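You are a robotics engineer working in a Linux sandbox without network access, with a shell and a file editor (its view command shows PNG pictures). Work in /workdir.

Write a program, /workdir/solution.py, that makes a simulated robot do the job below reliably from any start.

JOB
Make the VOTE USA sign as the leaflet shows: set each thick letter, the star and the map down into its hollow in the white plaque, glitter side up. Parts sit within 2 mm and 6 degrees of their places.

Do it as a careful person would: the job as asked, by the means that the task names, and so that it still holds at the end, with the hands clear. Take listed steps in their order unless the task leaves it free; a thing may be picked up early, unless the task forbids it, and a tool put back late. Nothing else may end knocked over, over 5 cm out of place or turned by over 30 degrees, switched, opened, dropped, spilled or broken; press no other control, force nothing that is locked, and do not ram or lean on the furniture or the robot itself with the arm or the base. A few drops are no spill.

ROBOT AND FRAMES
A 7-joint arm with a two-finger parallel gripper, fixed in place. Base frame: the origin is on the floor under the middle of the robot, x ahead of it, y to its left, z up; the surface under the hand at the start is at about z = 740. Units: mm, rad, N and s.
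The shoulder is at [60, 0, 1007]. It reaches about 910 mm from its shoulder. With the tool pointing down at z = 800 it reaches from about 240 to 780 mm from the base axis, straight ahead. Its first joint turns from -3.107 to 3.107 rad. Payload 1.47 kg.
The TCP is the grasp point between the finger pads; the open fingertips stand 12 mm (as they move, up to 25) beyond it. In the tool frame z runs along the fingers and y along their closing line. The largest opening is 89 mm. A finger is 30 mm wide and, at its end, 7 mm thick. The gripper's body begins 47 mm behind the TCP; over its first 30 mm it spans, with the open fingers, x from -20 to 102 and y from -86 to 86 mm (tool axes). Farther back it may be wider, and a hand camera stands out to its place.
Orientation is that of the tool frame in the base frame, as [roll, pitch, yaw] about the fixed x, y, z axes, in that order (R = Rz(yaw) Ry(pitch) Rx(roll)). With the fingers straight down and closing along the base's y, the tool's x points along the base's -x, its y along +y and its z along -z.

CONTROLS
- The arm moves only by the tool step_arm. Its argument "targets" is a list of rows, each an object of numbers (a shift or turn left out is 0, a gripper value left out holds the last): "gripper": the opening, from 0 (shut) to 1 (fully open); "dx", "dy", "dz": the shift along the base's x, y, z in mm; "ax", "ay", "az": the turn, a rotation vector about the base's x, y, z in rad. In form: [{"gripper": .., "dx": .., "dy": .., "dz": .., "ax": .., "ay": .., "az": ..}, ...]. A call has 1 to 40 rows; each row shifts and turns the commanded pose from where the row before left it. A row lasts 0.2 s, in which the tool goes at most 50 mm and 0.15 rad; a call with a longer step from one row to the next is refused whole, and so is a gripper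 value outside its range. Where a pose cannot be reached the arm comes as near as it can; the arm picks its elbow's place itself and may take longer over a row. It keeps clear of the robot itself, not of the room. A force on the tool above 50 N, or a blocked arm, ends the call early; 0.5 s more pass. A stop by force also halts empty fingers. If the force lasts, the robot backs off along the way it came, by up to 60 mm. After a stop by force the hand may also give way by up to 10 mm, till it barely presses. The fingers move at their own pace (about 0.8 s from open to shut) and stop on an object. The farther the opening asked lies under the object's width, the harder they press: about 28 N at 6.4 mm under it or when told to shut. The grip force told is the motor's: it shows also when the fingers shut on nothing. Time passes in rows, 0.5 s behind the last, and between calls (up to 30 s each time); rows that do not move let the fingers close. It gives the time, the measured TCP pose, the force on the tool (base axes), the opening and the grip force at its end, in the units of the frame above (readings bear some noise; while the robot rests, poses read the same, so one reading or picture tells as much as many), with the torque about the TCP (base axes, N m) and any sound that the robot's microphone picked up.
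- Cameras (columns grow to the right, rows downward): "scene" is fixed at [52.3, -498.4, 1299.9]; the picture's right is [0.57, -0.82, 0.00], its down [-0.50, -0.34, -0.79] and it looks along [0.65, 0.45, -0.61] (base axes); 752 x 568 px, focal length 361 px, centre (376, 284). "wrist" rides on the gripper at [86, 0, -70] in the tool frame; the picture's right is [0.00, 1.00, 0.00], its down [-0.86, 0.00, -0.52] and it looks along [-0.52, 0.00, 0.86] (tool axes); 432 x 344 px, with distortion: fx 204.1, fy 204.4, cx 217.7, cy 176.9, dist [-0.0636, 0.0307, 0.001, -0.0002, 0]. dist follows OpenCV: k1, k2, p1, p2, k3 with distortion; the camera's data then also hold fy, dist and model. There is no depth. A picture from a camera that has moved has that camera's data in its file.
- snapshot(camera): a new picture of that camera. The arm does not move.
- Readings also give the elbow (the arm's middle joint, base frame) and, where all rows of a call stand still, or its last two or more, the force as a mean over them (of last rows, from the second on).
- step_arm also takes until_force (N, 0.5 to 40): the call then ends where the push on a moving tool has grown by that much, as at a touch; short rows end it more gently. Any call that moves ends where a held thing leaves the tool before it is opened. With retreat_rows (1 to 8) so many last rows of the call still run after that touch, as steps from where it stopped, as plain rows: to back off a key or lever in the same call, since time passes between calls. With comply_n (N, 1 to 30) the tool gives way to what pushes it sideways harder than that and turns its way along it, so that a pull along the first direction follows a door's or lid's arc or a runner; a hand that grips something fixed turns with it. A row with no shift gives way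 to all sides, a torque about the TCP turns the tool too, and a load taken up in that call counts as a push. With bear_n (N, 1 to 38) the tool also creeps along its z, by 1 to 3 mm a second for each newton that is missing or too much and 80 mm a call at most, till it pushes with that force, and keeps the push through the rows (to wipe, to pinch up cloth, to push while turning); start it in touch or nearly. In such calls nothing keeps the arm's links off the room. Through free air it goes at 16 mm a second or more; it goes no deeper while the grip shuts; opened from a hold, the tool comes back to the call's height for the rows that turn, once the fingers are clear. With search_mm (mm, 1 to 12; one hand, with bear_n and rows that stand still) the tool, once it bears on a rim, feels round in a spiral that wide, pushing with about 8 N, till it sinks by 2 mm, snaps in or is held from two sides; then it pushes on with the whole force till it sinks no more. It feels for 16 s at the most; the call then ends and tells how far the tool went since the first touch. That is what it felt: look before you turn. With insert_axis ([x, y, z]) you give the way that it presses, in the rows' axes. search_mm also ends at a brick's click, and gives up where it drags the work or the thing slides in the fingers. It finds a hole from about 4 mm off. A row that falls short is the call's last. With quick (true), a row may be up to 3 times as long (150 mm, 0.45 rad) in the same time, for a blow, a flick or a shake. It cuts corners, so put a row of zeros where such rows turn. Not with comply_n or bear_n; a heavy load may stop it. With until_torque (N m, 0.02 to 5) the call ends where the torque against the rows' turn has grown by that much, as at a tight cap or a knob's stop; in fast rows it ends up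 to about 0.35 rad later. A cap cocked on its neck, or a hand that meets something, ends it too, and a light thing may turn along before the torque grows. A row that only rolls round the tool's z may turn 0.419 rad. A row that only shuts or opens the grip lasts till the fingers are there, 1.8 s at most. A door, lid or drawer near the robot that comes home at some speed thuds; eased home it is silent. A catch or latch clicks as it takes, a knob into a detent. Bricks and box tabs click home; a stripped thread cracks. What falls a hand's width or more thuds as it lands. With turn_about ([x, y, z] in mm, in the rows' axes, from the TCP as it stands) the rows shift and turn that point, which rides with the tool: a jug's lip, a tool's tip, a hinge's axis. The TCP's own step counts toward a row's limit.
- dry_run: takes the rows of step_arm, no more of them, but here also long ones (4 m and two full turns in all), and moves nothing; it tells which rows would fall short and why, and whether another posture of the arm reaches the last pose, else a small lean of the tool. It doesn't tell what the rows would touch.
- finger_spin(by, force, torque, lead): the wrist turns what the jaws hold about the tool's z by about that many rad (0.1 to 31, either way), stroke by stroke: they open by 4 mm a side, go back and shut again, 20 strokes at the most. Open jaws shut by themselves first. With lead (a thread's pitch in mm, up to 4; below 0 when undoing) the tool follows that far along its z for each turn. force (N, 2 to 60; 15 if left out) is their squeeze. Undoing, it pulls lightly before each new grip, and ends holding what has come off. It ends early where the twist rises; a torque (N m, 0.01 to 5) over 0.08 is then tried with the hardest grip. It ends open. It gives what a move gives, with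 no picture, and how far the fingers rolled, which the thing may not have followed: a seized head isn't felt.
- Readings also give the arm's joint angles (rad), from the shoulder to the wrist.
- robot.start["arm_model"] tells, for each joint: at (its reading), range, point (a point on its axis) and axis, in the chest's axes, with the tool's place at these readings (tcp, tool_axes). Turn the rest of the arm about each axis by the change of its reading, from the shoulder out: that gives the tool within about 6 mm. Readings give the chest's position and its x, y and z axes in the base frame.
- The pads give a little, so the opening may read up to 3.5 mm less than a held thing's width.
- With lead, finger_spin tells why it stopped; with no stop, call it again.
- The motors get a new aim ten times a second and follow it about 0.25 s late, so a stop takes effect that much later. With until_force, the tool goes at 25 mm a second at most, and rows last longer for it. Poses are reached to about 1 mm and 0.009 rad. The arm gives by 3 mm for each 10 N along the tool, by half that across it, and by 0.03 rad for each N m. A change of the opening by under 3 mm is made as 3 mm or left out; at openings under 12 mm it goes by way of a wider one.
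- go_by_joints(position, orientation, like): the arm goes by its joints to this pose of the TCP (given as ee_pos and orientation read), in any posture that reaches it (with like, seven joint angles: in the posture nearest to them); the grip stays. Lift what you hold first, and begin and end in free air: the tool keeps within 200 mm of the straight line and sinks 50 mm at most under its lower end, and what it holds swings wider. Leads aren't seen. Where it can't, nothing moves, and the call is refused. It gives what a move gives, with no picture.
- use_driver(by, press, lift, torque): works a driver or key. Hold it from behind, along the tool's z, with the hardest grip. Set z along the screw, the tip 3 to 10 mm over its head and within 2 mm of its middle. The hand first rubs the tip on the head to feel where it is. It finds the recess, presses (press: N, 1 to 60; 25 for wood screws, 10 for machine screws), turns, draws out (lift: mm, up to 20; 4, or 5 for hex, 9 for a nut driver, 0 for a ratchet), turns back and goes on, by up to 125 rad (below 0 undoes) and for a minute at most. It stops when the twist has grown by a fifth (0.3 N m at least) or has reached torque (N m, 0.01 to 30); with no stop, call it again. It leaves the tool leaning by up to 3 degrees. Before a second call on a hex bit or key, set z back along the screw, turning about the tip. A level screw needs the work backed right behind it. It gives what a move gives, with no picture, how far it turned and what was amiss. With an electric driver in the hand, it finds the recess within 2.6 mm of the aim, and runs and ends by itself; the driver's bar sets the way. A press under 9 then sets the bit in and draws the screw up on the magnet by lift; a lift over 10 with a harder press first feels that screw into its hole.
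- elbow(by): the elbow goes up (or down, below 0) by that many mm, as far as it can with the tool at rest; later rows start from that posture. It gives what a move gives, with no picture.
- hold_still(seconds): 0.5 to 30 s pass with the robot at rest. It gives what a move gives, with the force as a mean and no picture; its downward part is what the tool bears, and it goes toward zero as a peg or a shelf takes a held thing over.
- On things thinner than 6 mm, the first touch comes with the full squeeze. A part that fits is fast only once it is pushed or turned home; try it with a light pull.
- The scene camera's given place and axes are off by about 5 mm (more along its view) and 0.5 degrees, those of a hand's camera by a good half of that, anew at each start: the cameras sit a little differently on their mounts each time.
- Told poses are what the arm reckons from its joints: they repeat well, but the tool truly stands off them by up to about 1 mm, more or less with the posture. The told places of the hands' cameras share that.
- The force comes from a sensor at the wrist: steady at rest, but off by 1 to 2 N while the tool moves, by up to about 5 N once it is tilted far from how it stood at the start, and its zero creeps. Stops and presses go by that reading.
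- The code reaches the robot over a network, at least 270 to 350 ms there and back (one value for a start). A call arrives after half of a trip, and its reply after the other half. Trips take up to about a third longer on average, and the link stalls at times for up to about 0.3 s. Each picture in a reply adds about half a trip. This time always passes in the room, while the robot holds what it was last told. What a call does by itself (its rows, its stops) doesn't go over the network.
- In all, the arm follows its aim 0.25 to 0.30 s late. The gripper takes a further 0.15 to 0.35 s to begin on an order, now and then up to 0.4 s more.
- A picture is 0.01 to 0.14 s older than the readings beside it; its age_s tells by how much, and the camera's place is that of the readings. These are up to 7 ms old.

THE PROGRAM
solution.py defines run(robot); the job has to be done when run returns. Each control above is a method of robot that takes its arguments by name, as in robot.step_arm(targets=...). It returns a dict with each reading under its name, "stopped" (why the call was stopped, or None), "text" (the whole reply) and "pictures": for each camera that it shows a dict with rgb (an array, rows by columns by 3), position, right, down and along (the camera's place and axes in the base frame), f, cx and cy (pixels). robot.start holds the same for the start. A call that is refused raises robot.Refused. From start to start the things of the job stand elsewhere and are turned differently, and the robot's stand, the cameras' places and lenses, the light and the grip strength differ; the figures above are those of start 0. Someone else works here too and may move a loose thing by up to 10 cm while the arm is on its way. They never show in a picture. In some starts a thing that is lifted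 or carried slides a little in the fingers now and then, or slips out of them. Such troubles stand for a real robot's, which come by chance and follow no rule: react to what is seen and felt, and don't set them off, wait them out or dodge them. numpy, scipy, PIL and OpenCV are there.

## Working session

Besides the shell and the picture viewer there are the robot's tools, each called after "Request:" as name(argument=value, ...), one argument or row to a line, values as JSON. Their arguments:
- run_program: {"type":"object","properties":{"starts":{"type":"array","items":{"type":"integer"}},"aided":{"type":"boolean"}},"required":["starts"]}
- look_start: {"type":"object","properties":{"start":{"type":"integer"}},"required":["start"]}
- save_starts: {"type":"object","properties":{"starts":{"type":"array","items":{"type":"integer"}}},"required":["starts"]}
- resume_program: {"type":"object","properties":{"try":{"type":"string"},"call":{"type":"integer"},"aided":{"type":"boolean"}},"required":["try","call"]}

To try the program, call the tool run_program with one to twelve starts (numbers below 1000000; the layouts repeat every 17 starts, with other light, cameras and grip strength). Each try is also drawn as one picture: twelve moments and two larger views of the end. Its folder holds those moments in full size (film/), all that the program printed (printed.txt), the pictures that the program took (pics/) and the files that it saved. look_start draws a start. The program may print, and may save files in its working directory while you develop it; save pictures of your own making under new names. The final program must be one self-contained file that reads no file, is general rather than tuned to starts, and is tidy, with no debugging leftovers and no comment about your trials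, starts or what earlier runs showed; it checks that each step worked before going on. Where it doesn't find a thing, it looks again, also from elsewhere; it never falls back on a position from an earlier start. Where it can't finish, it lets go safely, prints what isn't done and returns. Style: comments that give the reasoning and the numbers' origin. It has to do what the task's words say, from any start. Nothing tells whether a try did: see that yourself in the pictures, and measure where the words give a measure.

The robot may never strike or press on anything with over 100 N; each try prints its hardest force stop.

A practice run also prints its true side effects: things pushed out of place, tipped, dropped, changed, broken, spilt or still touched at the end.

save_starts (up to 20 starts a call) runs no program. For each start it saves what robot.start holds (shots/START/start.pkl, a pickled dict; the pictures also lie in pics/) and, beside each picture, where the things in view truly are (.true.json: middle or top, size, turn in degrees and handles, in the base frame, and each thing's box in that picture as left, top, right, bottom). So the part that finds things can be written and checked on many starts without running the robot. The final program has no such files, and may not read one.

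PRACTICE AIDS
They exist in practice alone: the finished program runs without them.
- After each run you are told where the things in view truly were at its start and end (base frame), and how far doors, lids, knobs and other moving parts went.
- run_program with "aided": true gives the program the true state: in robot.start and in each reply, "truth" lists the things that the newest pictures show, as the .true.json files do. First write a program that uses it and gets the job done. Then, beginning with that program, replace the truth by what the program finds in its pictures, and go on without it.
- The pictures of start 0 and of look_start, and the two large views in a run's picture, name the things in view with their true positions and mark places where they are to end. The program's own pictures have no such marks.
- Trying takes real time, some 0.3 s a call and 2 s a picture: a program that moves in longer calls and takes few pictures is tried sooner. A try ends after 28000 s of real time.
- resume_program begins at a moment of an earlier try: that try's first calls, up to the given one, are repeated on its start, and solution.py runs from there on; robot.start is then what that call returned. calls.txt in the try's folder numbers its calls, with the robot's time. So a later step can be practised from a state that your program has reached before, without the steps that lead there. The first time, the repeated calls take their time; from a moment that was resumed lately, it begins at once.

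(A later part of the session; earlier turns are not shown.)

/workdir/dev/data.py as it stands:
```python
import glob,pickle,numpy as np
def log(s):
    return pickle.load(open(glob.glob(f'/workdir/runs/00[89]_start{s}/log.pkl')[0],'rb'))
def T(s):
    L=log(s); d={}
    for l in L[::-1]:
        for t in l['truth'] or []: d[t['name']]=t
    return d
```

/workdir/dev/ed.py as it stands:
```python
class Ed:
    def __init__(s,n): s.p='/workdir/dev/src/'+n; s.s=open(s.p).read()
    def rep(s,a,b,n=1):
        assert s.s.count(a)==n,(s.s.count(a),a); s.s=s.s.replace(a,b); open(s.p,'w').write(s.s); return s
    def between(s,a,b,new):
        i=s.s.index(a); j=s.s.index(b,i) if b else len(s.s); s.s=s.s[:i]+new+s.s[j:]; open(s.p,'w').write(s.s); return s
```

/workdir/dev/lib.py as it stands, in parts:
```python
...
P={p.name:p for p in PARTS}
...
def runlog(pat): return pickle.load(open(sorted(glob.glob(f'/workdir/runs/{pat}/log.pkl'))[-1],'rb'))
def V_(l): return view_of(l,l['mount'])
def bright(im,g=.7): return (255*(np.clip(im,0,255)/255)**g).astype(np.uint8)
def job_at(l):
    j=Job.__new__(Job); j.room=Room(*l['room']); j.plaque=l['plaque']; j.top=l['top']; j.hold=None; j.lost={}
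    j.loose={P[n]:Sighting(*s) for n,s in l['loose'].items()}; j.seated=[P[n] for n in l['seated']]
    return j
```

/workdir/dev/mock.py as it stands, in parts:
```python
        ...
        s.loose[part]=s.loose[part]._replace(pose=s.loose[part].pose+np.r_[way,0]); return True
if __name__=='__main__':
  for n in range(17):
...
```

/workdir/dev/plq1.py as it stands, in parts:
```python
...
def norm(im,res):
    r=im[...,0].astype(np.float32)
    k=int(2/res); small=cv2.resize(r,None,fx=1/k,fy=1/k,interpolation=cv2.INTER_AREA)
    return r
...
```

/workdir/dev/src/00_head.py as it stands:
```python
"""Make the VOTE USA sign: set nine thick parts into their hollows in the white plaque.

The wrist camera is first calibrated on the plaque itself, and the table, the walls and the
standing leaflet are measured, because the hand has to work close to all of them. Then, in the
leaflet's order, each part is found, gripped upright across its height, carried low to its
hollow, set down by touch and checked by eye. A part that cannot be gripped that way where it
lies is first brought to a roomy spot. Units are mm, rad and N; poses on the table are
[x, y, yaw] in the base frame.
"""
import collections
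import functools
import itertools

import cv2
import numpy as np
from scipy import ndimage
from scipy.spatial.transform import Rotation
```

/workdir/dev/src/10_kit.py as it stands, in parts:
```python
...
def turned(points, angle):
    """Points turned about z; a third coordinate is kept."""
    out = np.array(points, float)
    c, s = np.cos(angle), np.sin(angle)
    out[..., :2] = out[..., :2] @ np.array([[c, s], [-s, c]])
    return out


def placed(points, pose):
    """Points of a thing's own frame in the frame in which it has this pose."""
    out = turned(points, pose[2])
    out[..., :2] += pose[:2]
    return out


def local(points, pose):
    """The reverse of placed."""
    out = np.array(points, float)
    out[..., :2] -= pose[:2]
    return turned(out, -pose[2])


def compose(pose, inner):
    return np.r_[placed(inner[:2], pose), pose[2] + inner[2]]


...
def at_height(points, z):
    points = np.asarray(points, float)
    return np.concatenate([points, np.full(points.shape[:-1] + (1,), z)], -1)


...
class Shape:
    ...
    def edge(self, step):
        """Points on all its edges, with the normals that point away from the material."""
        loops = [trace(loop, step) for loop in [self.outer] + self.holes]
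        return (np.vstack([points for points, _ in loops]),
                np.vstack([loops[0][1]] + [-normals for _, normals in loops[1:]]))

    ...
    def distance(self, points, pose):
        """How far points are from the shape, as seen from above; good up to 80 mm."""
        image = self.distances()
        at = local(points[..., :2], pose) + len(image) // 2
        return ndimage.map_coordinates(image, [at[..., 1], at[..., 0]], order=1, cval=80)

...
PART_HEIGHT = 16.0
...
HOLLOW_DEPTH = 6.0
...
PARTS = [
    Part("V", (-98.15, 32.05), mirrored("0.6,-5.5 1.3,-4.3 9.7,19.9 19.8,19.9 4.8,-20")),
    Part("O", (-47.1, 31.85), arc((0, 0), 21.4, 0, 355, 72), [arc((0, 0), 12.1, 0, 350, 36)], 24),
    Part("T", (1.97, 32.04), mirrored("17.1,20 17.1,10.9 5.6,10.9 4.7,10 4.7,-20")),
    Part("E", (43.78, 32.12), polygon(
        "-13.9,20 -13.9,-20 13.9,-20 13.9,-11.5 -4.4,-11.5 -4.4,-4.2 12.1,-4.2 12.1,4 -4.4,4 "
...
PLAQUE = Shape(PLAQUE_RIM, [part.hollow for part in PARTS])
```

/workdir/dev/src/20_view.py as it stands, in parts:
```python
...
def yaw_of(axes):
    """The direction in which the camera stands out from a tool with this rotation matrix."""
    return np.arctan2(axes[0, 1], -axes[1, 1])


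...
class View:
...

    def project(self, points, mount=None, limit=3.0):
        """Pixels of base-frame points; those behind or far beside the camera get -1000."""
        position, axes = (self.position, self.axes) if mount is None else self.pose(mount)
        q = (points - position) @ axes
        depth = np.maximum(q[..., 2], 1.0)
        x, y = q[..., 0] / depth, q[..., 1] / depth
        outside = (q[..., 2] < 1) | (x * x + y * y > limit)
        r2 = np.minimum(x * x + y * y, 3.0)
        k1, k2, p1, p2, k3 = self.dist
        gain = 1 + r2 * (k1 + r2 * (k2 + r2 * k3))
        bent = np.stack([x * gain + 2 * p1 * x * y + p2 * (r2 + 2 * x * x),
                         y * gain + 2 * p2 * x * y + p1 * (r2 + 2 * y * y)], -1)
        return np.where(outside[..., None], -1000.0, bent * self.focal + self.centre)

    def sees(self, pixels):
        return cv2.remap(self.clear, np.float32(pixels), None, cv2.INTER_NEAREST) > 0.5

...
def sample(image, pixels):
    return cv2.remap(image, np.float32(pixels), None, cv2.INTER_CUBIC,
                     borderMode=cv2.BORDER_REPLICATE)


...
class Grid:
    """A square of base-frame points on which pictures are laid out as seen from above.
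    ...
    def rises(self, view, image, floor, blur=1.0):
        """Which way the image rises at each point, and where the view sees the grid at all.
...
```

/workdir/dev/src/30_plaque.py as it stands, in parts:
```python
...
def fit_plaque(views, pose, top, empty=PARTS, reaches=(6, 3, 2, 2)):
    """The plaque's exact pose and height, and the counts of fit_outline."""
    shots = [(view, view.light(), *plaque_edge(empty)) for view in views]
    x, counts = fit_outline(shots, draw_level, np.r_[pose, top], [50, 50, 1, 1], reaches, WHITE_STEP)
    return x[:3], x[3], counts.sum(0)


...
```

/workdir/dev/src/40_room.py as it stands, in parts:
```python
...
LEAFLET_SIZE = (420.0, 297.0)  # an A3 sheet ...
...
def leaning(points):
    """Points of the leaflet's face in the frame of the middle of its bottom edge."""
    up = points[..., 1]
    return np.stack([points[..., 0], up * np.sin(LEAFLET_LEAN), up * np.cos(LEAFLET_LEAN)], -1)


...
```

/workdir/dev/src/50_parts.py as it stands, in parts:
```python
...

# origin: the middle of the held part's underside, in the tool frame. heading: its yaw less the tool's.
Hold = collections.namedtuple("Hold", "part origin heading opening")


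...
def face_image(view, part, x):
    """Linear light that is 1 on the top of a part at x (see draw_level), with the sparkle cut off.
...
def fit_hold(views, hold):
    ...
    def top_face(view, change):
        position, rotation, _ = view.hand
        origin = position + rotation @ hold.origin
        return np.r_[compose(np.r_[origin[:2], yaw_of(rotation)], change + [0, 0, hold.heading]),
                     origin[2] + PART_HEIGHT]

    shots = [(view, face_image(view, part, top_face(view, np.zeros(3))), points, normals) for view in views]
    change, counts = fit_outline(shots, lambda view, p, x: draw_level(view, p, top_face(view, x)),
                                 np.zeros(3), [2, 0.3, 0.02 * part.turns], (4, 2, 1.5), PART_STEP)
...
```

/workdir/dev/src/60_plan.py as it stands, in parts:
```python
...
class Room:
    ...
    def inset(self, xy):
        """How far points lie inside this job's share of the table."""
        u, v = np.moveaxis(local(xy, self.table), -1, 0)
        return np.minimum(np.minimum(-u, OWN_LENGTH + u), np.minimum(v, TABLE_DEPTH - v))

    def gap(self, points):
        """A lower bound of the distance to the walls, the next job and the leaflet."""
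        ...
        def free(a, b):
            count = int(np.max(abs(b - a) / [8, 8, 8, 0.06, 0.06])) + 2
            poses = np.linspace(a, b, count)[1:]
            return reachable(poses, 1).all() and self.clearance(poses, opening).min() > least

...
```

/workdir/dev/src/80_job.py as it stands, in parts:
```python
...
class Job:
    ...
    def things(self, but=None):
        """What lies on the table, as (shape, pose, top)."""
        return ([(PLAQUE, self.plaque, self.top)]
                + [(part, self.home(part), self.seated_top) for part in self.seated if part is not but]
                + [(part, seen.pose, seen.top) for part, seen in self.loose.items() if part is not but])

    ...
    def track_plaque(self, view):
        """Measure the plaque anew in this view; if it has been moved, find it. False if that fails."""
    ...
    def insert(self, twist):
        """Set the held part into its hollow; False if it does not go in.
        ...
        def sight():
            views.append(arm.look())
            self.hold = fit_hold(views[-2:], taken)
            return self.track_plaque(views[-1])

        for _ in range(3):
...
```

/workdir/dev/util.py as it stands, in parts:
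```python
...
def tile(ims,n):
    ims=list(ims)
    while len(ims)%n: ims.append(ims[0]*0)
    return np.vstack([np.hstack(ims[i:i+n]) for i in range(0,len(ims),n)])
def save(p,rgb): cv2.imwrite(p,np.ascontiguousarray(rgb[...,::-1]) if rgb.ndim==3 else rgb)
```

View /workdir/dev/a.png

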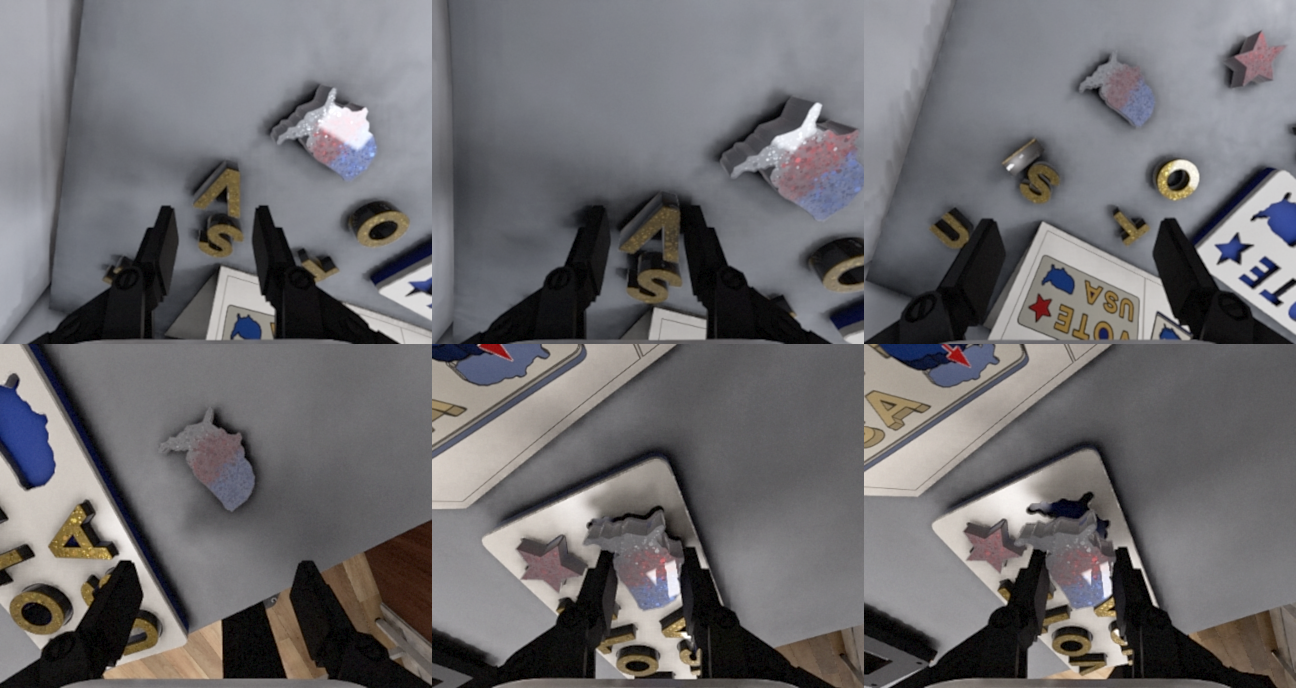

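```bash
cd /workdir/dev; cat > /tmp/e.py <<'EOF'
from ed import Ed
Ed('00_head.py').rep("import collections\n","import collections\nimport copy\n")
Ed('20_view.py').rep('''    def project(self, points, mount=None, limit=3.0):''','''    def without(self, points):
        """The same view, but blind where a convex thing with these corners stands."""
        view = copy.copy(self)
        hull = cv2.convexHull(np.round(self.project(points, limit=np.inf)).astype(np.int32))
        view.clear = cv2.fillConvexPoly(self.clear.copy(), hull, 0)
        return view

    def project(self, points, mount=None, limit=3.0):''')
EOF
PYTHONPATH=. python3 /tmp/e.py; cat > t37.py <<'EOF'
from lib import *
import gc
R={}
for run in sorted(d.split('/')[-2] for d in glob.glob('/workdir/runs/02[34]_*/log.pkl')):
    L=runlog(run)
    for i,l in enumerate(L):
        if not l['tag'].startswith('sight') : continue
        v=V_(l); j=job_at(l); p=P[l['hold'][0]]; pos,rot,_=v.hand; o=pos+rot@l['hold'][1]
        xy=placed(p.outer,np.r_[o[:2],yaw_of(rot)+l['hold'][2]]); c=np.vstack([at_height(xy,o[2]),at_height(xy,o[2]+16)])
        empty=[q for q in PARTS if q not in j.seated]
        a=fit_plaque([v],j.plaque,j.top,empty); b=fit_plaque([v.without(c)],j.plaque,j.top,empty)
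        d=turned(compose(b[0],p.home)[:2]-compose(a[0],p.home)[:2],-yaw_of(rot))
        R.setdefault(p.name,[]).append([a[2][1]/a[2][0],b[2][1]/max(b[2][0],1),a[2][0],b[2][0],*d])
    del L; gc.collect()
for n,r in R.items():
    r=np.array(r); print(n,len(r),'share',np.percentile(r[:,0],[0,5,50]),np.percentile(r[:,1],[0,5,50]),'seen',r[:,2].min(),r[:,3].min(),'d',r[:,4:].mean(0),np.percentile(abs(r[:,4:]),95,axis=0))
EOF
python3 t37.py; python3 - <<'EOF'
import sys; sys.path.insert(0,'/workdir/dev')
from lib import *
S=pickle.load(open('fallen.pkl','rb'))
for k,s in enumerate(S):
    t=s['t']; j=job_at(s['ls'][-1]); c=np.array(t['centre'])
    if t['tilt']>60: print(k,s['run'],s['name'],t['tilt'],c[2]-740,t['foot_top_z'],len(s['ls']),'plq',local(c[:2],j.plaque).round(),'gap',j.room.gap(c).round(),'near',round(min([float(sh.distance(c[None],po)[0]) for sh,po,_ in j.things()[1:]]+[80])))
print([(s['name'],s['t']['tilt']) for s in S if s['t']['tilt']<=60])
EOF
```

```text
V 49 share [0.64 0.65 0.79] [0.74 0.75 0.87] seen 438.0 373.0 d [ 0. -0.] [0.03 0.02]
O 50 share [0.61 0.66 0.83] [0.63 0.71 0.88] seen 436.0 393.0 d [-0. -0.] [0.03 0.02]
T 60 share [0.61 0.65 0.79] [0.67 0.7  0.83] seen 408.0 370.0 d [0.01 0.  ] [0.05 0.01]
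E 52 share [0.63 0.66 0.78] [0.71 0.74 0.88] seen 376.0 319.0 d [-0.  0.] [0.04 0.04]
U 48 share [0.63 0.64 0.72] [0.78 0.8  0.85] seen 298.0 220.0 d [-0.01 -0.  ] [0.04 0.04]
S 52 share [0.6  0.66 0.78] [0.78 0.82 0.91] seen 218.0 140.0 d [-0. -0.] [0.07 0.05]
A 52 share [0.62 0.65 0.74] [0.72 0.73 0.82] seen 264.0 212.0 d [-0.02 -0.  ] [0.23 0.02]
star 48 share [0.53 0.59 0.78] [0.72 0.74 0.9 ] seen 203.0 144.0 d [-0.   -0.02] [0.13 0.1 ]
map 51 share [0.48 0.52 0.67] [0.77 0.79 0.87] seen 173.0 87.0 d [-0.07  0.  ] [0.27 0.08]
17 020_start48 T 180 8.0 [740.0, 756.0] 4 plq [ 60. 106.] gap 28.0 near 80
26 022_start68 T 90 20.0 [740.0, 780.0] 4 plq [-92.  78.] gap 20.0 near 26
27 022_start68 T 90 20.0 [740.0, 780.0] 4 plq [-92.  78.] gap 20.0 near 26
28 022_start68 U 180 8.0 [740.0, 756.0] 4 plq [380. 110.] gap 96.0 near 49
29 022_start68 U 180 8.0 [740.0, 756.0] 4 plq [380. 110.] gap 96.0 near 49
31 022_start68 A 90 13.0 [724.0, 782.0] 4 plq [-53.  87.] gap 18.0 near 34
32 022_start68 A 90 13.0 [724.0, 782.0] 4 plq [-53.  87.] gap 18.0 near 34
37 022_start72 E 90 14.0 [740.0, 768.0] 4 plq [-173.   -3.] gap 93.0 near 71
38 022_start72 E 90 14.0 [740.0, 768.0] 4 plq [-173.   -3.] gap 93.0 near 71
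39 022_start72 U 180 8.0 [740.0, 756.0] 4 plq [186.  43.] gap 41.0 near 80
40 022_start72 U 180 8.0 [740.0, 756.0] 4 plq [186.  43.] gap 41.0 near 80
42 022_start72 A 148 14.0 [732.0, 775.0] 4 plq [141.  77.] gap 24.0 near 80
43 022_start72 A 148 14.0 [732.0, 775.0] 4 plq [141.  77.] gap 24.0 near 80
46 022_start72 E 90 14.0 [740.0, 768.0] 4 plq [-211.    9.] gap 93.0 near 14
47 022_start72 E 90 14.0 [740.0, 768.0] 4 plq [-211.    9.] gap 93.0 near 13
48 022_start72 A 180 8.0 [740.0, 756.0] 4 plq [131.  87.] gap 21.0 near 80
49 022_start72 A 180 8.0 [740.0, 756.0] 4 plq [131.  87.] gap 21.0 near 80
50 022_start72 E 90 14.0 [740.0, 768.0] 4 plq [-222.   29.] gap 83.0 near 80
51 022_start72 E 90 14.0 [740.0, 768.0] 4 plq [-222.   29.] gap 83.0 near 80
53 022_start80 T 180 8.0 [740.0, 756.0] 4 plq [194. -38.] gap 136.0 near 65
54 022_start80 T 180 8.0 [740.0, 756.0] 4 plq [194. -38.] gap 136.0 near 65
58 022_start80 star 129 20.0 [734.0, 787.0] 4 plq [ 83. 103.] gap 15.0 near 44
59 022_start80 star 129 20.0 [734.0, 787.0] 4 plq [ 83. 103.] gap 15.0 near 44
[('V', 12), ('O', 0), ('T', 0), ('E', 0), ('S', 0), ('map', 0), ('V', 0), ('O', 0), ('T', 0), ('E', 0), ('U', 0), ('S', 0), ('A', 20), ('star', 0), ('map', 14), ('V', 0), ('O', 0), ('E', 0), ('U', 0), ('S', 0), ('A', 27), ('star', 0), ('U', 42), ('star', 0), ('O', 25), ('S', 0), ('map', 28), ('O', 0), ('T', 20), ('T', 0), ('S', 0), ('star', 0), ('map', 21), ('O', 4), ('U', 39), ('S', 31), ('A', 22), ('map', 3), ('map', 17)]
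```

```bash
cd /workdir/dev; cat > /tmp/e.py <<'EOF'
from ed import Ed
Ed('50_parts.py').rep('''# origin: the middle of the held part's underside, in the tool frame. heading: its yaw less the tool's.
Hold = collections.namedtuple("Hold", "part origin heading opening")
''','''
class Hold(collections.namedtuple("Hold", "part origin heading opening")):
    """origin: the middle of the held part's underside, in the tool frame. heading: its yaw less the tool's."""

    def top_face(self, view):
        """The part's x, y, yaw and top at the time of this view."""
        position, rotation, _ = view.hand
        x, y, z = position + rotation @ self.origin
        return np.array([x, y, yaw_of(rotation) + self.heading, z + PART_HEIGHT])
''').rep('''        position, rotation, _ = view.hand
        origin = position + rotation @ hold.origin
        return np.r_[compose(np.r_[origin[:2], yaw_of(rotation)], change + [0, 0, hold.heading]),
                     origin[2] + PART_HEIGHT]

    shots = [(view, face_image(view, part, top_face(view, np.zeros(3))), points, normals) for view in views]
''','''        return hold.top_face(view) + np.r_[turned(change, yaw_of(view.hand[1])), 0]

    shots = [(view, face_image(view, part, hold.top_face(view)), points, normals) for view in views]
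''')
Ed('80_job.py').rep('''            return self.track_plaque(views[-1])
''','''            face = self.hold.top_face(views[-1])
            top = at_height(placed(part.outer, face), face[3])
            return self.track_plaque(views[-1].without(np.vstack([top, top - [0, 0, PART_HEIGHT]])))
''')
EOF
PYTHONPATH=. python3 /tmp/e.py; cp -r src /tmp/src_before_righting
cat > p6.py <<'EOF'
from lib import *
def prism(part, step):
    """Points round both faces (the top's first) about the middle, their outward normals and tangents"""
    points, normals = part.edge(step)
    return (np.vstack([at_height(points, side * PART_HEIGHT / 2) for side in (1, -1)]).astype(np.float32),
            np.tile(at_height(normals, 0), (2, 1)).astype(np.float32))

class Scene:
    def __init__(self, views, centre, z, things, gold, half=200):
        self.grid = grid = Grid(centre, half, 1.0, z + 12); self.z=z
        self.origin = np.float32(grid.xy[0, 0]); self.n=len(grid.xy)
        heights = np.full(grid.xy.shape[:2], z, np.float32)
        def fill(image, loops, value): cv2.fillPoly(image, [np.int32(np.round(l - self.origin)) for l in loops], value)
        for shape, pose, top in sorted(things,key=lambda t:t[2]):
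            fill(heights, [placed(shape.outer, pose)], float(top))
            if shape is PLAQUE: fill(heights, [placed(h, pose) for h in shape.holes], float(top-HOLLOW_DEPTH))
        self.heights = cv2.erode(heights, np.ones((4, 4)))
        self.layers = []
        for view in views:
            eye = view.position
            def flat(p, h): return eye[:2] + (p - eye[:2]) * (eye[2] - z - 12) / (eye[2] - h)
            known = np.zeros(heights.shape, np.uint8)
            for shape, pose, top in things:
                if shape is PLAQUE:
                    for loops,hs in (([shape.outer],(top,z)),(shape.holes,(top,))):
                        for h in hs: cv2.polylines(known,[np.int32(np.round(flat(placed(l,pose),h)-self.origin)) for l in loops],True,1,5)
                else:
                    m=np.zeros_like(known)
                    for h in np.linspace(top-16,top,5): fill(m,[flat(placed(l,pose),h) for l in [shape.outer]],1)
                    known|=cv2.dilate(m,np.ones((5,5)))
            lines=0
            for c in range(3):
                r,seen=grid.rises(view,np.log(view.rgb[...,c]+20),0.15); lines=lines+(r@[1,1j])**2/3
            px=view.project(grid.points)
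            r,g,b=np.log(sample(view.rgb,px).clip(0)+20).transpose(2,0,1)
            yellow=(r+g)/2-b; yellow=np.clip((cv2.GaussianBlur(yellow,(0,0),1)-np.median(yellow[seen]))/0.25,0,1)
            w=np.float32(seen*(1-known))
            self.layers.append(dict(eye=np.float32(eye),lines=np.complex64(lines*w),w=w,yellow=np.float32(yellow*w)))
        self.cache={}
    def at(self,xy):
        k=np.clip((xy-self.origin+.5).astype(np.int32),0,self.n-1); return k[...,1]*self.n+k[...,0]
    def blurred(self,s):
        if s not in self.cache:
            o=[]
            for l in self.layers:
                f=l['lines']
                if s: f=(cv2.GaussianBlur(f.real,(0,0),s)+1j*cv2.GaussianBlur(f.imag,(0,0),s))*np.sqrt(1+(s/1.2)**2)
                f=f/np.maximum(abs(f),1)
                o.append(np.stack([f.real,f.imag,l['w'],l['yellow']],-1).reshape(-1,4).astype(np.float32))
            self.cache[s]=o
        return self.cache[s]
    def rest(self,part,R,xy):
        p=prism(part,5)[0]@R.transpose(0,2,1)
        return (self.heights.ravel()[self.at(p[...,:2]+xy[:,None])]-p[...,2]).max(1)
    def score(self,part,R,c,s,step=6):
        pts,nrm=prism(part,step); Rt=R.transpose(0,2,1)
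        p=pts@Rt+c[:,None]; n=nrm@Rt; t=(nrm[:,[1,0,2]]*np.float32([1,-1,0]))@Rt
        side=np.sign(pts[:,2]); up=R[:,:,2]
        inner=(pts-3*nrm)@Rt+c[:,None]
        tot=0; cnt=0; gt=0; gc=0
        for l,f in zip(self.layers,self.blurred(s)):
            e=l['eye']; d=p-e; slope=d[...,:2]/-d[...,2:]
            q=f[self.at(e[:2]+slope*(e[2]-np.float32(self.z+12)))]
            tt=t[...,:2]+t[...,2:]*slope; a,b=tt[...,0],tt[...,1]; L=a*a+b*b+np.float32(1e-4)
            resp=-(q[...,0]*(a*a-b*b)+q[...,1]*2*a*b)/L
            dirn=e-c; facing=np.sum(up*dirn,1)/np.linalg.norm(dirn,axis=1)
            front=facing[:,None]*side>0
            w=np.where(front,np.float32(1),np.float32(.5)*(np.sum(n*d,-1)<0))*np.sqrt(L)
            tot=tot+(w*resp).sum(1); cnt=cnt+(w*(.3+.7*q[...,2])).sum(1)
            if part.gold:
                d=inner-e; q=f[self.at(e[:2]+d[...,:2]/-d[...,2:]*(e[2]-np.float32(self.z+12)))]
                w=front*abs(facing[:,None])
                gt=gt+(w*np.where(side>0,q[...,3]-q[...,2],-q[...,3])).sum(1); gc=gc+w.sum(1)
        sc=tot/(cnt+1)
        return sc+(0.5*gt/(gc+5) if part.gold else 0)

def stable(part):
    hull=cv2.convexHull(np.float32(part.outer))[:,0]; e=np.roll(hull,-1,0)-hull
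    return hull,e
def search(sc,part,centre,room,rng,N=150000,half=130):
    en=sum(abs(l['lines']) for l in sc.layers)/(sum(l['w'] for l in sc.layers)+1)
    en=cv2.GaussianBlur(np.float32(en),(0,0),10)*(np.linalg.norm(sc.grid.xy-centre[:2],axis=-1)<half)*(room.gap(sc.grid.points)>5)*(room.inset(sc.grid.xy)>5)
    pr=np.float64(en.ravel())**2; xy=np.float32(sc.grid.xy.reshape(-1,2)[rng.choice(len(pr),N,p=pr/pr.sum())])
    tilt=rng.choice([0,np.pi/2,np.pi],N)+rng.choice([0,.5],N)*rng.normal(size=N)
    R=np.float32(Rotation.from_euler('ZXZ',np.c_[rng.uniform(0,2*np.pi,N),tilt,rng.uniform(0,2*np.pi,N)]).as_matrix())
    def ev(R,xy,dz,s,step):
        o=[];cs=[]
        for k in range(0,len(R),2000):
            r,x=R[k:k+2000],xy[k:k+2000]; c=np.c_[x,sc.rest(part,r,x)+dz[k:k+2000]].astype(np.float32); cs.append(c); o.append(sc.score(part,r,c,s,step))
        return np.concatenate(o),np.vstack(cs)
    dz=np.zeros(N,np.float32); S,c=ev(R,xy,dz,2.5,9)
    for keep,kids,s,spread in ((1500,12,2.5,3),(800,16,2.5,2.5),(400,24,1.5,2),(200,32,1.5,1.5),(100,40,1,1),(40,60,0,.7),(20,80,0,.4),(10,100,0,.25)):
        o=np.argsort(-S); cell=np.c_[np.round(c[o,:2]/8),np.round(R[o,:,2]*2),np.round(R[o,:,0]*1.5)]
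        o=o[np.sort(np.unique(cell,axis=0,return_index=True)[1])[:keep]]
        R,xy,dz=(np.repeat(a[o],kids,0) for a in (R,c[:,:2],dz)); m=len(R); on=(np.arange(m)%kids>0)[:,None]*spread
        R=np.float32(Rotation.from_rotvec(rng.normal(size=(m,3))*on*.05).as_matrix())@R
        xy=np.float32(xy+rng.normal(size=(m,2))*on*.7); dz=np.float32(np.clip(dz+rng.normal(size=m)*on[:,0]*.4,-3,3))
        S,c=ev(R,xy,dz,s,6 if s>1 else 3)
    o=np.argsort(-S); return [(S[k],c[k],R[k]) for k in o[:1]],[(S[k],c[k],R[k]) for k in o if np.linalg.norm(c[k]-c[o[0]])>15][:1]
if __name__=='__main__':
    S=pickle.load(open('fallen.pkl','rb')); ids=eval(sys.argv[1]); ims=[]
    for k in ids:
        s=S[k]; t=s['t']; j=job_at(s['ls'][-1]); part=P[s['name']]; vs=[V_(l) for l in s['ls']]; t0=time.time()
        sc=Scene(vs,s['centre'],j.room.z,j.things(),part.gold); (a,),b=search(sc,part,s['centre'],j.room,np.random.default_rng(0))
        err=np.linalg.norm(a[1]-t['centre']); tl=np.degrees(np.arccos(np.clip(a[2][2,2],-1,1)))
        print(k,s['name'],t['tilt'],'-> %.0f err %.1f score %.2f'%(tl,err,a[0]),'second %.2f'%(b[0][0] if b else 0),'%.0fs'%(time.time()-t0),'' if err<5 and abs(tl-t['tilt'])<12 else 'BAD',flush=True)
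EOF
(OMP_NUM_THREADS=1 python3 p6.py '[17,26,28,31,37,39,42,46,48,50,53,58]' > /tmp/o1 &  OMP_NUM_THREADS=1 python3 p6.py '[0,1,2,5,12,13,14,21,23,24,30,33]' > /tmp/o2; wait); cat /tmp/o1 /tmp/o2
```

```text
17 T 180 -> 125 err 93.8 score 0.50 second 0.50 6s BAD
26 T 90 -> 87 err 69.0 score 0.63 second 0.00 6s BAD
28 U 180 -> 109 err 166.7 score 0.52 second 0.50 7s BAD
31 A 90 -> 101 err 59.6 score 0.57 second 0.55 8s BAD
37 E 90 -> 108 err 154.6 score 0.62 second 0.60 7s BAD
39 U 180 -> 94 err 82.1 score 0.63 second 0.61 7s BAD
42 A 148 -> 97 err 91.7 score 0.57 second 0.56 7s BAD
46 E 90 -> 121 err 122.4 score 0.55 second 0.00 7s BAD
48 A 180 -> 86 err 30.7 score 0.57 second 0.00 7s BAD
50 E 90 -> 120 err 139.8 score 0.50 second 0.50 7s BAD
53 T 180 -> 129 err 126.6 score 0.55 second 0.55 6s BAD
58 star 129 -> 100 err 148.4 score 0.59 second 0.00 5s BAD
0 V 12 -> 12 err 1.6 score 0.65 second 0.00 7s 
1 O 0 -> 3 err 1.1 score 0.59 second 0.00 8s 
2 T 0 -> 131 err 117.4 score 0.56 second 0.55 6s BAD
5 map 0 -> 61 err 154.8 score 0.50 second 0.50 6s BAD
12 A 20 -> 127 err 118.1 score 0.62 second 0.60 8s BAD
13 star 0 -> 85 err 113.4 score 0.57 second 0.00 5s BAD
14 map 14 -> 53 err 117.2 score 0.65 second 0.62 6s BAD
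21 A 27 -> 28 err 3.0 score 0.41 second 0.38 7s 
23 U 42 -> 113 err 43.2 score 0.59 second 0.58 7s BAD
24 star 0 -> 114 err 118.0 score 0.62 second 0.00 5s BAD
30 S 0 -> 82 err 85.0 score 0.57 second 0.00 8s BAD
33 map 28 -> 28 err 1.1 score 0.70 second 0.49 6s 
```

```bash
cd /workdir/dev; cat > t38.py <<'EOF'
from p6 import *
S=pickle.load(open('fallen.pkl','rb')); ims=[]
for k in eval(sys.argv[1]):
    s=S[k]; t=s['t']; j=job_at(s['ls'][-1]); part=P[s['name']]; vs=[V_(l) for l in s['ls']]
    sc=Scene(vs,s['centre'],j.room.z,j.things(),part.gold); (a,),b=search(sc,part,np.array(t['centre']),j.room,np.random.default_rng(0),20000,6)
    print(k,s['name'],t['tilt'],'%.0f %.1f %.2f'%(np.degrees(np.arccos(np.clip(a[2][2,2],-1,1))),np.linalg.norm(a[1]-t['centre']),a[0]))
    for v in vs:
        q=v.project(np.array(t['centre'])); im=cv2.resize(cv2.getRectSubPix(bright(v.rgb),(80,80),tuple(map(float,q))),(160,160),interpolation=cv2.INTER_CUBIC)
        if v is vs[0] or v is vs[2]:
            for p in (v.project(prism(part,3)[0]@a[2].T+a[1])-q+40)*2-.5: cv2.circle(im,tuple(int(x) for x in p),0,(255,0,0))
        ims.append(im)
save('a.png',tile(ims,8))
EOF
python3 t38.py '[17,26,28,31,37,39,42,46,48,50,53,58]'
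```

```text
17 T 180 122 15.1 0.47
26 T 90 89 2.6 0.50
28 U 180 174 1.6 0.46
31 A 90 92 10.3 0.48
37 E 90 97 3.9 0.45
39 U 180 169 2.2 0.51
42 A 148 108 15.5 0.48
46 E 90 91 1.4 0.44
48 A 180 108 11.8 0.57
50 E 90 91 1.5 0.48
53 T 180 178 1.0 0.38
58 star 129 73 23.6 0.45
```

View /workdir/dev/a.png

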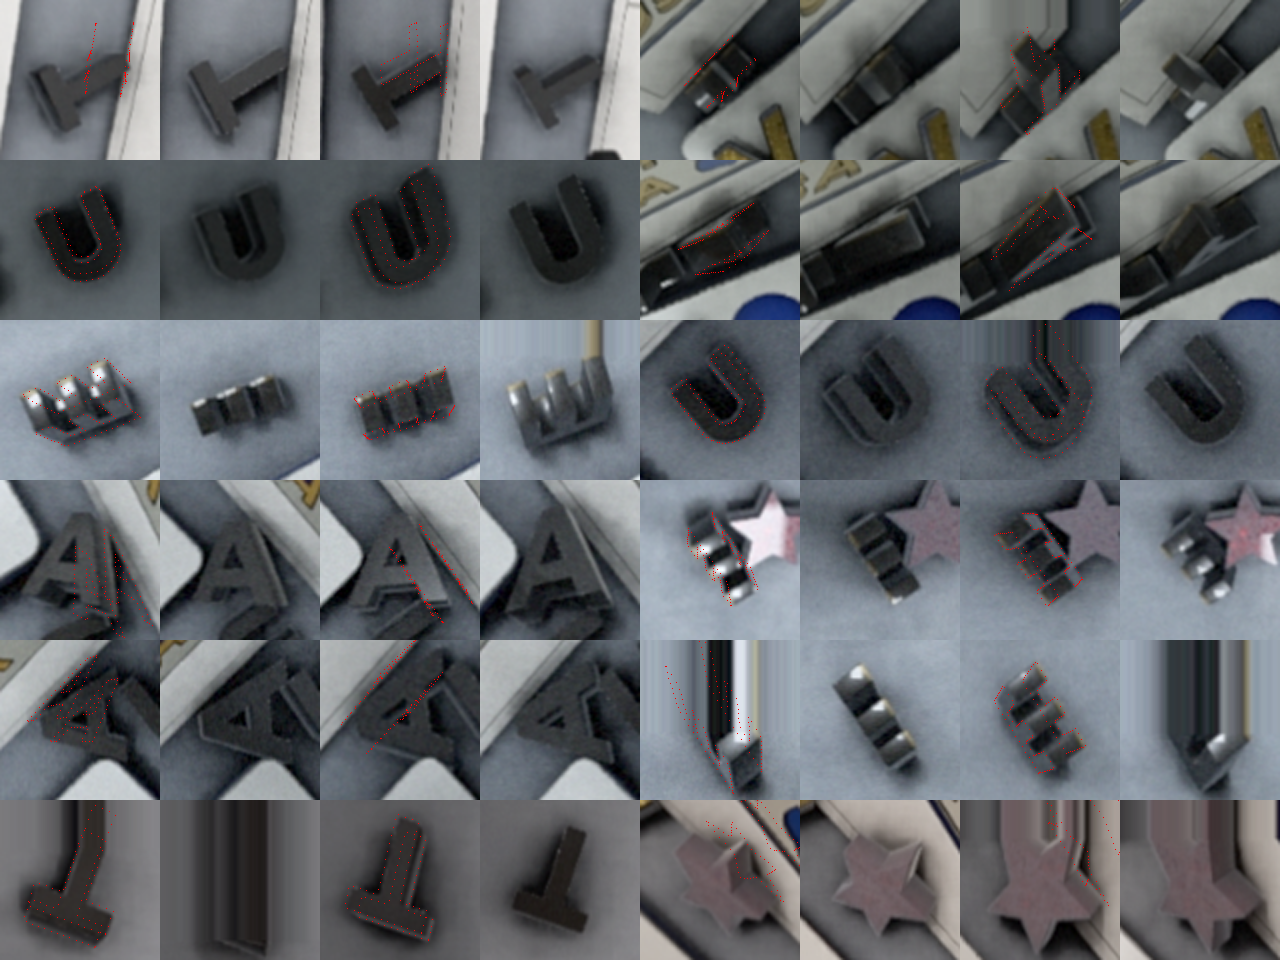

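```bash
cd /workdir/dev; python3 - <<'EOF'
s=open('p6.py').read()
s=s.replace("def __init__(self, views, centre, z, things, gold, half=200):\n","def __init__(self, views, centre, room, things, gold, half=200):\n        z=room.z\n")
s=s.replace("""            lines=0
""","""            known|=np.uint8(room.inset(flat(grid.xy,z+12)*0+eye[:2]+(grid.xy-eye[:2])*(eye[2]-z)/(eye[2]-z-12))<3)
            if room.leaflet is not None:
                W,H=LEAFLET_SIZE; face=placed(leaning(np.array([[-W,-3],[W/2+3,-3],[W/2+3,100],[-W,100]])),room.leaflet)
                fill(known,[flat(face[:,:2],face[:,2:]+z)],1)
            lines=0
""")
s=s.replace("""            w=np.float32(seen*(1-known))
""","""            w=np.float32(seen*(1-known))
            dark=np.clip((np.median(b[w>0])-cv2.GaussianBlur(b,(0,0),1))/0.3,0,1)
""").replace("yellow=np.float32(yellow*w))","yellow=np.float32(yellow*w),dark=np.float32(dark*w))").replace("l['yellow']],-1).reshape(-1,4)","l['yellow'],l['dark']],-1).reshape(-1,5)")
s=s.replace("tot=0; cnt=0; gt=0; gc=0","tot=0; cnt=0; gt=0; gc=0; dt=0; dc=0")
s=s.replace("resp=-(q[...,0]*(a*a-b*b)+q[...,1]*2*a*b)/L","c2,s2=(a*a-b*b)/L,2*a*b/L; resp=-(q[...,0]*c2+q[...,1]*s2)")
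s=s.replace("tot=tot+(w*resp).sum(1);","r=w*resp; tot=tot+r.sum(1)-LAM*np.hypot((r*c2).sum(1),(r*s2).sum(1));")
s=s.replace("""gc=gc+w.sum(1)
""","""gc=gc+w.sum(1)
                dt=dt+q[...,4].sum(1); dc=dc+(.3+.7*q[...,2]).sum(1)
""").replace("(0.5*gt/(gc+5) if","(0.3*gt/(gc+5)+DK*(dt/dc-.7) if")
s=s.replace("def prism","LAM=.4; DK=.5\ndef prism")
s=s.replace("sc=Scene(vs,s['centre'],j.room.z","sc=Scene(vs,s['centre'],j.room")
s=s.replace("""    pr=np.float64""","""    if part.gold: en=en*cv2.GaussianBlur(np.float32(sum(l['dark'] for l in sc.layers)/(sum(l['w'] for l in sc.layers)+1))**2,(0,0),8)
    pr=np.float64""")
open('p6.py','w').write(s)
s=open('t38.py').read().replace("j.room.z,j.things","j.room,j.things"); open('t38.py','w').write(s)
EOF
(OMP_NUM_THREADS=1 python3 p6.py '[17,26,28,31,37,39,42,46,48,50,53,58]' > /tmp/o1 &  OMP_NUM_THREADS=1 python3 p6.py '[0,1,2,5,12,13,14,21,23,24,30,33]' > /tmp/o2; wait); cat /tmp/o1 /tmp/o2
```

```text
17 T 180 -> 168 err 2.5 score 0.56 second 0.00 6s 
26 T 90 -> 91 err 39.0 score 0.40 second 0.38 6s BAD
28 U 180 -> 173 err 1.7 score 0.59 second 0.00 8s 
31 A 90 -> 95 err 11.5 score 0.43 second 0.00 8s BAD
37 E 90 -> 98 err 4.7 score 0.45 second 0.00 8s 
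39 U 180 -> 178 err 0.9 score 0.57 second 0.00 7s 
42 A 148 -> 145 err 2.4 score 0.57 second 0.00 7s 
46 E 90 -> 91 err 1.6 score 0.41 second 0.34 8s 
48 A 180 -> 179 err 1.6 score 0.52 second 0.40 8s 
50 E 90 -> 91 err 1.5 score 0.42 second 0.00 8s 
53 T 180 -> 174 err 1.3 score 0.50 second 0.00 6s 
58 star 129 -> 99 err 94.0 score 0.31 second 0.00 5s BAD
0 V 12 -> 14 err 1.5 score 0.58 second 0.00 7s 
1 O 0 -> 5 err 0.9 score 0.66 second 0.00 8s 
2 T 0 -> 2 err 0.7 score 0.46 second 0.00 7s 
5 map 0 -> 2 err 1.3 score 0.47 second 0.29 6s 
12 A 20 -> 20 err 0.7 score 0.62 second 0.00 8s 
13 star 0 -> 3 err 3.0 score 0.50 second 0.00 5s 
14 map 14 -> 15 err 1.6 score 0.52 second 0.00 6s 
21 A 27 -> 15 err 2.7 score 0.42 second 0.00 8s BAD
23 U 42 -> 37 err 3.7 score 0.35 second 0.33 7s 
24 star 0 -> 95 err 65.0 score 0.39 second 0.38 5s BAD
30 S 0 -> 112 err 45.0 score 0.35 second 0.00 8s BAD
33 map 28 -> 27 err 0.6 score 0.66 second 0.00 6s 
```

```bash
cd /workdir/dev; cat > src/55_fallen.py <<'EOF'


# ---------------------------------------------------------------- seeing fallen parts
# A part that slips out over an edge may come to rest in any attitude, and its sides and back are
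# dark and glossy. So its whole body is fitted to several views, by trying many poses.

# The columns of axes are the part's own; the third points out of its glitter side.
Fallen = collections.namedtuple("Fallen", "middle axes score")


@functools.cache
def prism(part, step):
    """Points round both faces of a part, from its middle, and the normals of its sides there."""
    points, normals = part.edge(step)
    return (np.float32(np.vstack([at_height(points, side * PART_HEIGHT / 2) for side in (1, -1)])),
            np.float32(np.tile(at_height(normals, 0), (2, 1))))


class Traces:
    """What some views show round a point besides the known things, laid out on a level grid of 1 mm."""

    def __init__(self, views, centre, room, things):
        self.z = np.float32(room.z + 12)
        self.grid = Grid(centre, 200, 1.0, self.z)
        self.corner = np.float32(self.grid.xy[0, 0])
        self.free = (room.gap(self.grid.points) > 5) & (room.inset(self.grid.xy) > 5)
        floor = np.full(self.free.shape, room.z, np.float32)
        for shape, pose, top in sorted(things, key=lambda thing: thing[2]):
            cv2.fillPoly(floor, self.cells([placed(shape.outer, pose)]), float(top))
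            cv2.fillPoly(floor, self.cells([placed(hole, pose) for hole in shape.holes]), float(top - HOLLOW_DEPTH))
        self.floor = cv2.erode(floor, np.ones((4, 4)))  # a part may stand right against an edge
        self.eyes = np.float32([view.position for view in views])
        self.layers = np.float32([self.lay_out(view, room, things) for view in views])

    def cells(self, loops):
        return [np.int32(np.round(loop - self.corner)) for loop in loops]

    def flat(self, eye, points):
        """Where points appear on the grid's plane."""
        return eye[:2] + (points[..., :2] - eye[:2]) * ((eye[2] - self.z) / (eye[2] - points[..., 2:]))

    def read(self, image, xy):
        column, row = np.moveaxis(np.clip(np.int32(xy - self.corner + 0.5), 0, len(image) - 1), -1, 0)
        return image.reshape(len(image) ** 2, -1)[row * len(image) + column]

    def lay_out(self, view, room, things):
        """Layers: Grid.lines (two), where these count, and how yellow and how dark it is."""
        eye, pixels = view.position, view.project(self.grid.points)
        seen = view.sees(pixels) & (room.inset(self.flat(eye, self.grid.points + [0, 0, 12])) > 3)
        edges, bodies = np.uint8(~seen), np.uint8(~seen)
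        if room.leaflet is not None:
            sheet = leaning(np.array([[-2, 0], [1, 0], [1, 1], [-2, 1]]) * [LEAFLET_SIZE[0] / 2 + 3, 103] - [0, 3])
            for mask in (edges, bodies):
                cv2.fillPoly(mask, self.cells([self.flat(eye, placed(sheet, room.leaflet) + [0, 0, room.z])]), 1)
        for shape, pose, top in things:
            for depth in (0, PART_HEIGHT / 2, PART_HEIGHT):
                loops = self.cells([self.flat(eye, at_height(placed(loop, pose), top - depth))
                                    for loop in [shape.outer] + (shape.holes if depth == 0 else [])])
                cv2.polylines(bodies, loops, True, 1, 7)
                cv2.fillPoly(bodies, loops[1:] if shape is PLAQUE else loops[:1], 1)
                cv2.polylines(edges, loops, True, 1, 3)
        lines = self.grid.lines([view], 0.15) * (1 - edges)
        r, g, b = cv2.GaussianBlur(np.log(sample(view.rgb, pixels).clip(0) + 20), (0, 0), 1).transpose(2, 0, 1)
        yellow, dark = (np.clip((image - np.median(image[bodies == 0])) / 0.3, 0, 1) - 0.5
                        for image in ((r + g) / 2 - b, -b))
        return np.stack([lines.real, lines.imag, 1 - edges, yellow * (1 - bodies), dark * (1 - bodies)], -1)

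    def blurred(self, blur):
        """The layers with lines that are wider but as strong, so that a rough pose still meets them."""
        layers = self.layers.copy()
        for layer in layers:
            lines = cv2.GaussianBlur(layer[..., :2], (0, 0), blur) * np.hypot(1, blur / 1.2)
            layer[..., :2] = lines / np.maximum(np.linalg.norm(lines, axis=-1, keepdims=True), 1)
        return layers

    def score(self, layers, part, axes, xy, step):
        """Let a part come down in these attitudes at these places: its middles, and how well they fit."""
        points, normals = prism(part, step)
        face = np.sign(points[:, 2])
        turn = axes.transpose(0, 2, 1)
        points, tangents, normals = points @ turn, np.cross(normals, np.float32([0, 0, 1])) @ turn, normals @ turn
        middles = np.c_[xy, np.max(self.read(self.floor, points[..., :2] + xy[:, None])[..., 0] - points[..., 2], 1)]
        points += middles[:, None]
        fit, length, colour = 0, 1, 0
        for eye, layer in zip(self.eyes, layers):
            rays = points - eye
            facing = -face * np.einsum("nkj,nj->nk", rays, axes[..., 2]) / np.linalg.norm(middles - eye, axis=1)[:, None]
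            x, y = np.moveaxis(tangents[..., :2] - tangents[..., 2:] * rays[..., :2] / rays[..., 2:], -1, 0)
            size = x * x + y * y + 1e-4
            cos, sin = (y * y - x * x) / size, -2 * x * y / size
            # The far face's edge shows only along the sides that face the camera, and faintly.
            weight = np.sqrt(size) * np.where(facing > 0, 1, np.float32(0.5) * (np.sum(normals * rays, -1) < 0))
            found = self.read(layer, self.flat(eye, points))
            agree = weight * (found[..., 0] * cos + found[..., 1] * sin)
            # Edges that all run one way count less: any long straight line would give those.
            fit += agree.sum(1) - LAM * np.hypot(np.sum(agree * cos, 1), np.sum(agree * sin, 1))
            length += np.sum(weight * (0.3 + 0.7 * found[..., 2]), 1)
            if part.gold:
                found = self.read(layer, self.flat(eye, points - 3 * normals))
                colour += np.mean(YE * facing.clip(0) * np.minimum(face * found[..., 3], 0.5 * (face > 0)) + DK * found[..., 4], 1)
        return middles, fit / length + colour / len(layers)

    def find(self, part, half):
        """The best fitting pose within half of the grid's middle, by trial and selection."""
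        rng, count = np.random.default_rng(0), 1000 * half
        xy = self.grid.xy.reshape(-1, 2)
        lines, _, dark = np.linalg.norm(self.layers[..., :2], axis=-1), 0, self.layers[..., 4]
        odd = cv2.GaussianBlur(np.mean(lines * (dark != 0) * (dark + 0.5 if part.gold else 1), 0), (0, 0), 10)
        odd = np.float64(odd * self.free).ravel() ** 2 * (np.linalg.norm(xy - xy.mean(0), axis=1) < half) + 1e-12
        xy = np.float32(rng.choice(xy, count, p=odd / odd.sum()))
        # It lies on a face or stands on a side, or leans away from that.
        slopes = rng.choice([0, np.pi / 2, np.pi], count) + rng.choice([0, 0.5], count) * rng.normal(size=count)
        turns = Rotation.from_euler("XZ", np.c_[slopes, rng.uniform(0, 2 * np.pi, count)])
        turns = Rotation.from_euler("z", rng.uniform(0, 2 * np.pi, (count, 1))) * turns
        for keep, spread in ((1500, 3), (800, 2.5), (400, 2), (200, 1.5), (100, 1), (40, 0.7), (20, 0.4), (10, 0.2), (1, 0.2)):
            axes, layers = np.float32(turns.as_matrix()), self.blurred(min(spread, 2.5))
            middles, scores = map(np.concatenate, zip(*(
                self.score(layers, part, axes[k:k + 2000], xy[k:k + 2000], 3 + 2 * spread) for k in range(0, len(xy), 2000))))
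            order = np.argsort(-scores)
            kinds = np.round(np.c_[xy / 8, 2 * axes[..., 2], 1.5 * axes[..., 0]])[order]  # of near twins one is kept
            best = order[np.sort(np.unique(kinds, axis=0, return_index=True)[1])[:keep]]
            parents = np.repeat(best, int(450 / keep ** 0.5))
            stray = spread * rng.normal(size=(len(parents), 5)) * (np.diff(parents, prepend=-1) == 0)[:, None]
            turns, xy = Rotation.from_rotvec(0.05 * stray[:, :3]) * turns[parents], np.float32(xy[parents] + 0.7 * stray[:, 3:])
        return Fallen(middles[best[0]], axes[best[0]], scores[best[0]])
EOF
cat > t39.py <<'EOF'
from lib import *
import lib
for a in sys.argv[2:]: exec(a,vars(lib))
for k,v in dict(LAM=.4,YE=1.,DK=.5).items(): vars(lib).setdefault(k,v)
S=pickle.load(open('fallen.pkl','rb'))
for k in eval(sys.argv[1]):
    s=S[k]; t=s['t']; j=job_at(s['ls'][-1]); part=P[s['name']]; vs=[V_(l) for l in s['ls']]; t0=time.time()
    a=Traces(vs,s['centre'],j.room,j.things(but=part)).find(part,130)
    err=np.linalg.norm(a.middle-t['centre']); tl=np.degrees(np.arccos(np.clip(a.axes[2,2],-1,1)))
    print('%d:%s %d>%.0f e%.0f s%.2f%s |'%(k,s['name'],t['tilt'],tl,err,a.score,'' if err<6 and abs(tl-t['tilt'])<14 else ' BAD'),end=' ',flush=True)
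print('%.0fs'%(time.time()-t0))
EOF
cat > r39.sh <<'EOF'
(OMP_NUM_THREADS=1 python3 t39.py 'range(0,62,2)' "$@" > /tmp/o1 2>&1 &  OMP_NUM_THREADS=1 python3 t39.py 'range(1,62,2)' "$@" > /tmp/o2 2>&1; wait); cat /tmp/o1 /tmp/o2 > /tmp/o; grep -o BAD /tmp/o | wc -l
EOF
sh r39.sh; cat /tmp/o
```

```text
12
0:V 12>123 e82 s0.40 BAD | 2:T 0>2 e1 s0.55 | 4:S 0>3 e2 s0.54 | 6:V 0>177 e1 s0.41 BAD | 8:T 0>3 e0 s0.57 | 10:U 0>3 e1 s0.44 | 12:A 20>20 e1 s0.68 | 14:map 14>15 e1 s0.48 | 16:O 0>3 e1 s0.57 | 18:E 0>3 e1 s0.52 | 20:S 0>132 e129 s0.39 BAD | 22:star 0>180 e2 s0.48 BAD | 24:star 0>92 e32 s0.25 BAD | 26:T 90>89 e43 s0.44 BAD | 28:U 180>177 e2 s0.69 | 30:S 0>113 e43 s0.42 BAD | 32:A 90>89 e1 s0.50 | 34:O 0>2 e1 s0.47 | 36:T 0>6 e1 s0.39 | 38:E 90>96 e5 s0.47 | 40:U 180>173 e2 s0.66 | 42:A 148>146 e2 s0.68 | 44:star 0>121 e142 s0.27 BAD | 46:E 90>90 e1 s0.44 | 48:A 180>178 e2 s0.59 | 50:E 90>91 e1 s0.45 | 52:O 4>4 e1 s0.79 | 54:T 180>180 e1 s0.75 | 56:S 31>30 e0 s0.78 | 58:star 129>100 e94 s0.26 BAD | 60:map 3>3 e1 s0.39 | 6s
1:O 0>1 e1 s0.75 | 3:E 0>2 e1 s0.74 | 5:map 0>1 e1 s0.42 | 7:O 0>1 e1 s0.69 | 9:E 0>1 e0 s0.53 | 11:S 0>3 e1 s0.55 | 13:star 0>1 e2 s0.44 | 15:V 0>1 e0 s0.65 | 17:T 180>172 e3 s0.61 | 19:U 0>1 e1 s0.43 | 21:A 27>23 e1 s0.48 | 23:U 42>41 e3 s0.49 | 25:O 25>23 e1 s0.89 | 27:T 90>101 e45 s0.45 BAD | 29:U 180>177 e1 s0.69 | 31:A 90>91 e1 s0.52 | 33:map 28>27 e1 s0.58 | 35:T 20>15 e2 s0.60 | 37:E 90>96 e5 s0.50 | 39:U 180>175 e2 s0.64 | 41:S 0>0 e1 s0.40 | 43:A 148>147 e2 s0.66 | 45:map 21>22 e1 s0.49 | 47:E 90>109 e17 s0.36 BAD | 49:A 180>179 e2 s0.60 | 51:E 90>89 e1 s0.54 | 53:T 180>179 e1 s0.57 | 55:U 39>37 e0 s0.76 | 57:A 22>20 e1 s0.66 | 59:star 129>91 e96 s0.28 BAD | 61:map 17>17 e1 s0.51 | 6s
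```

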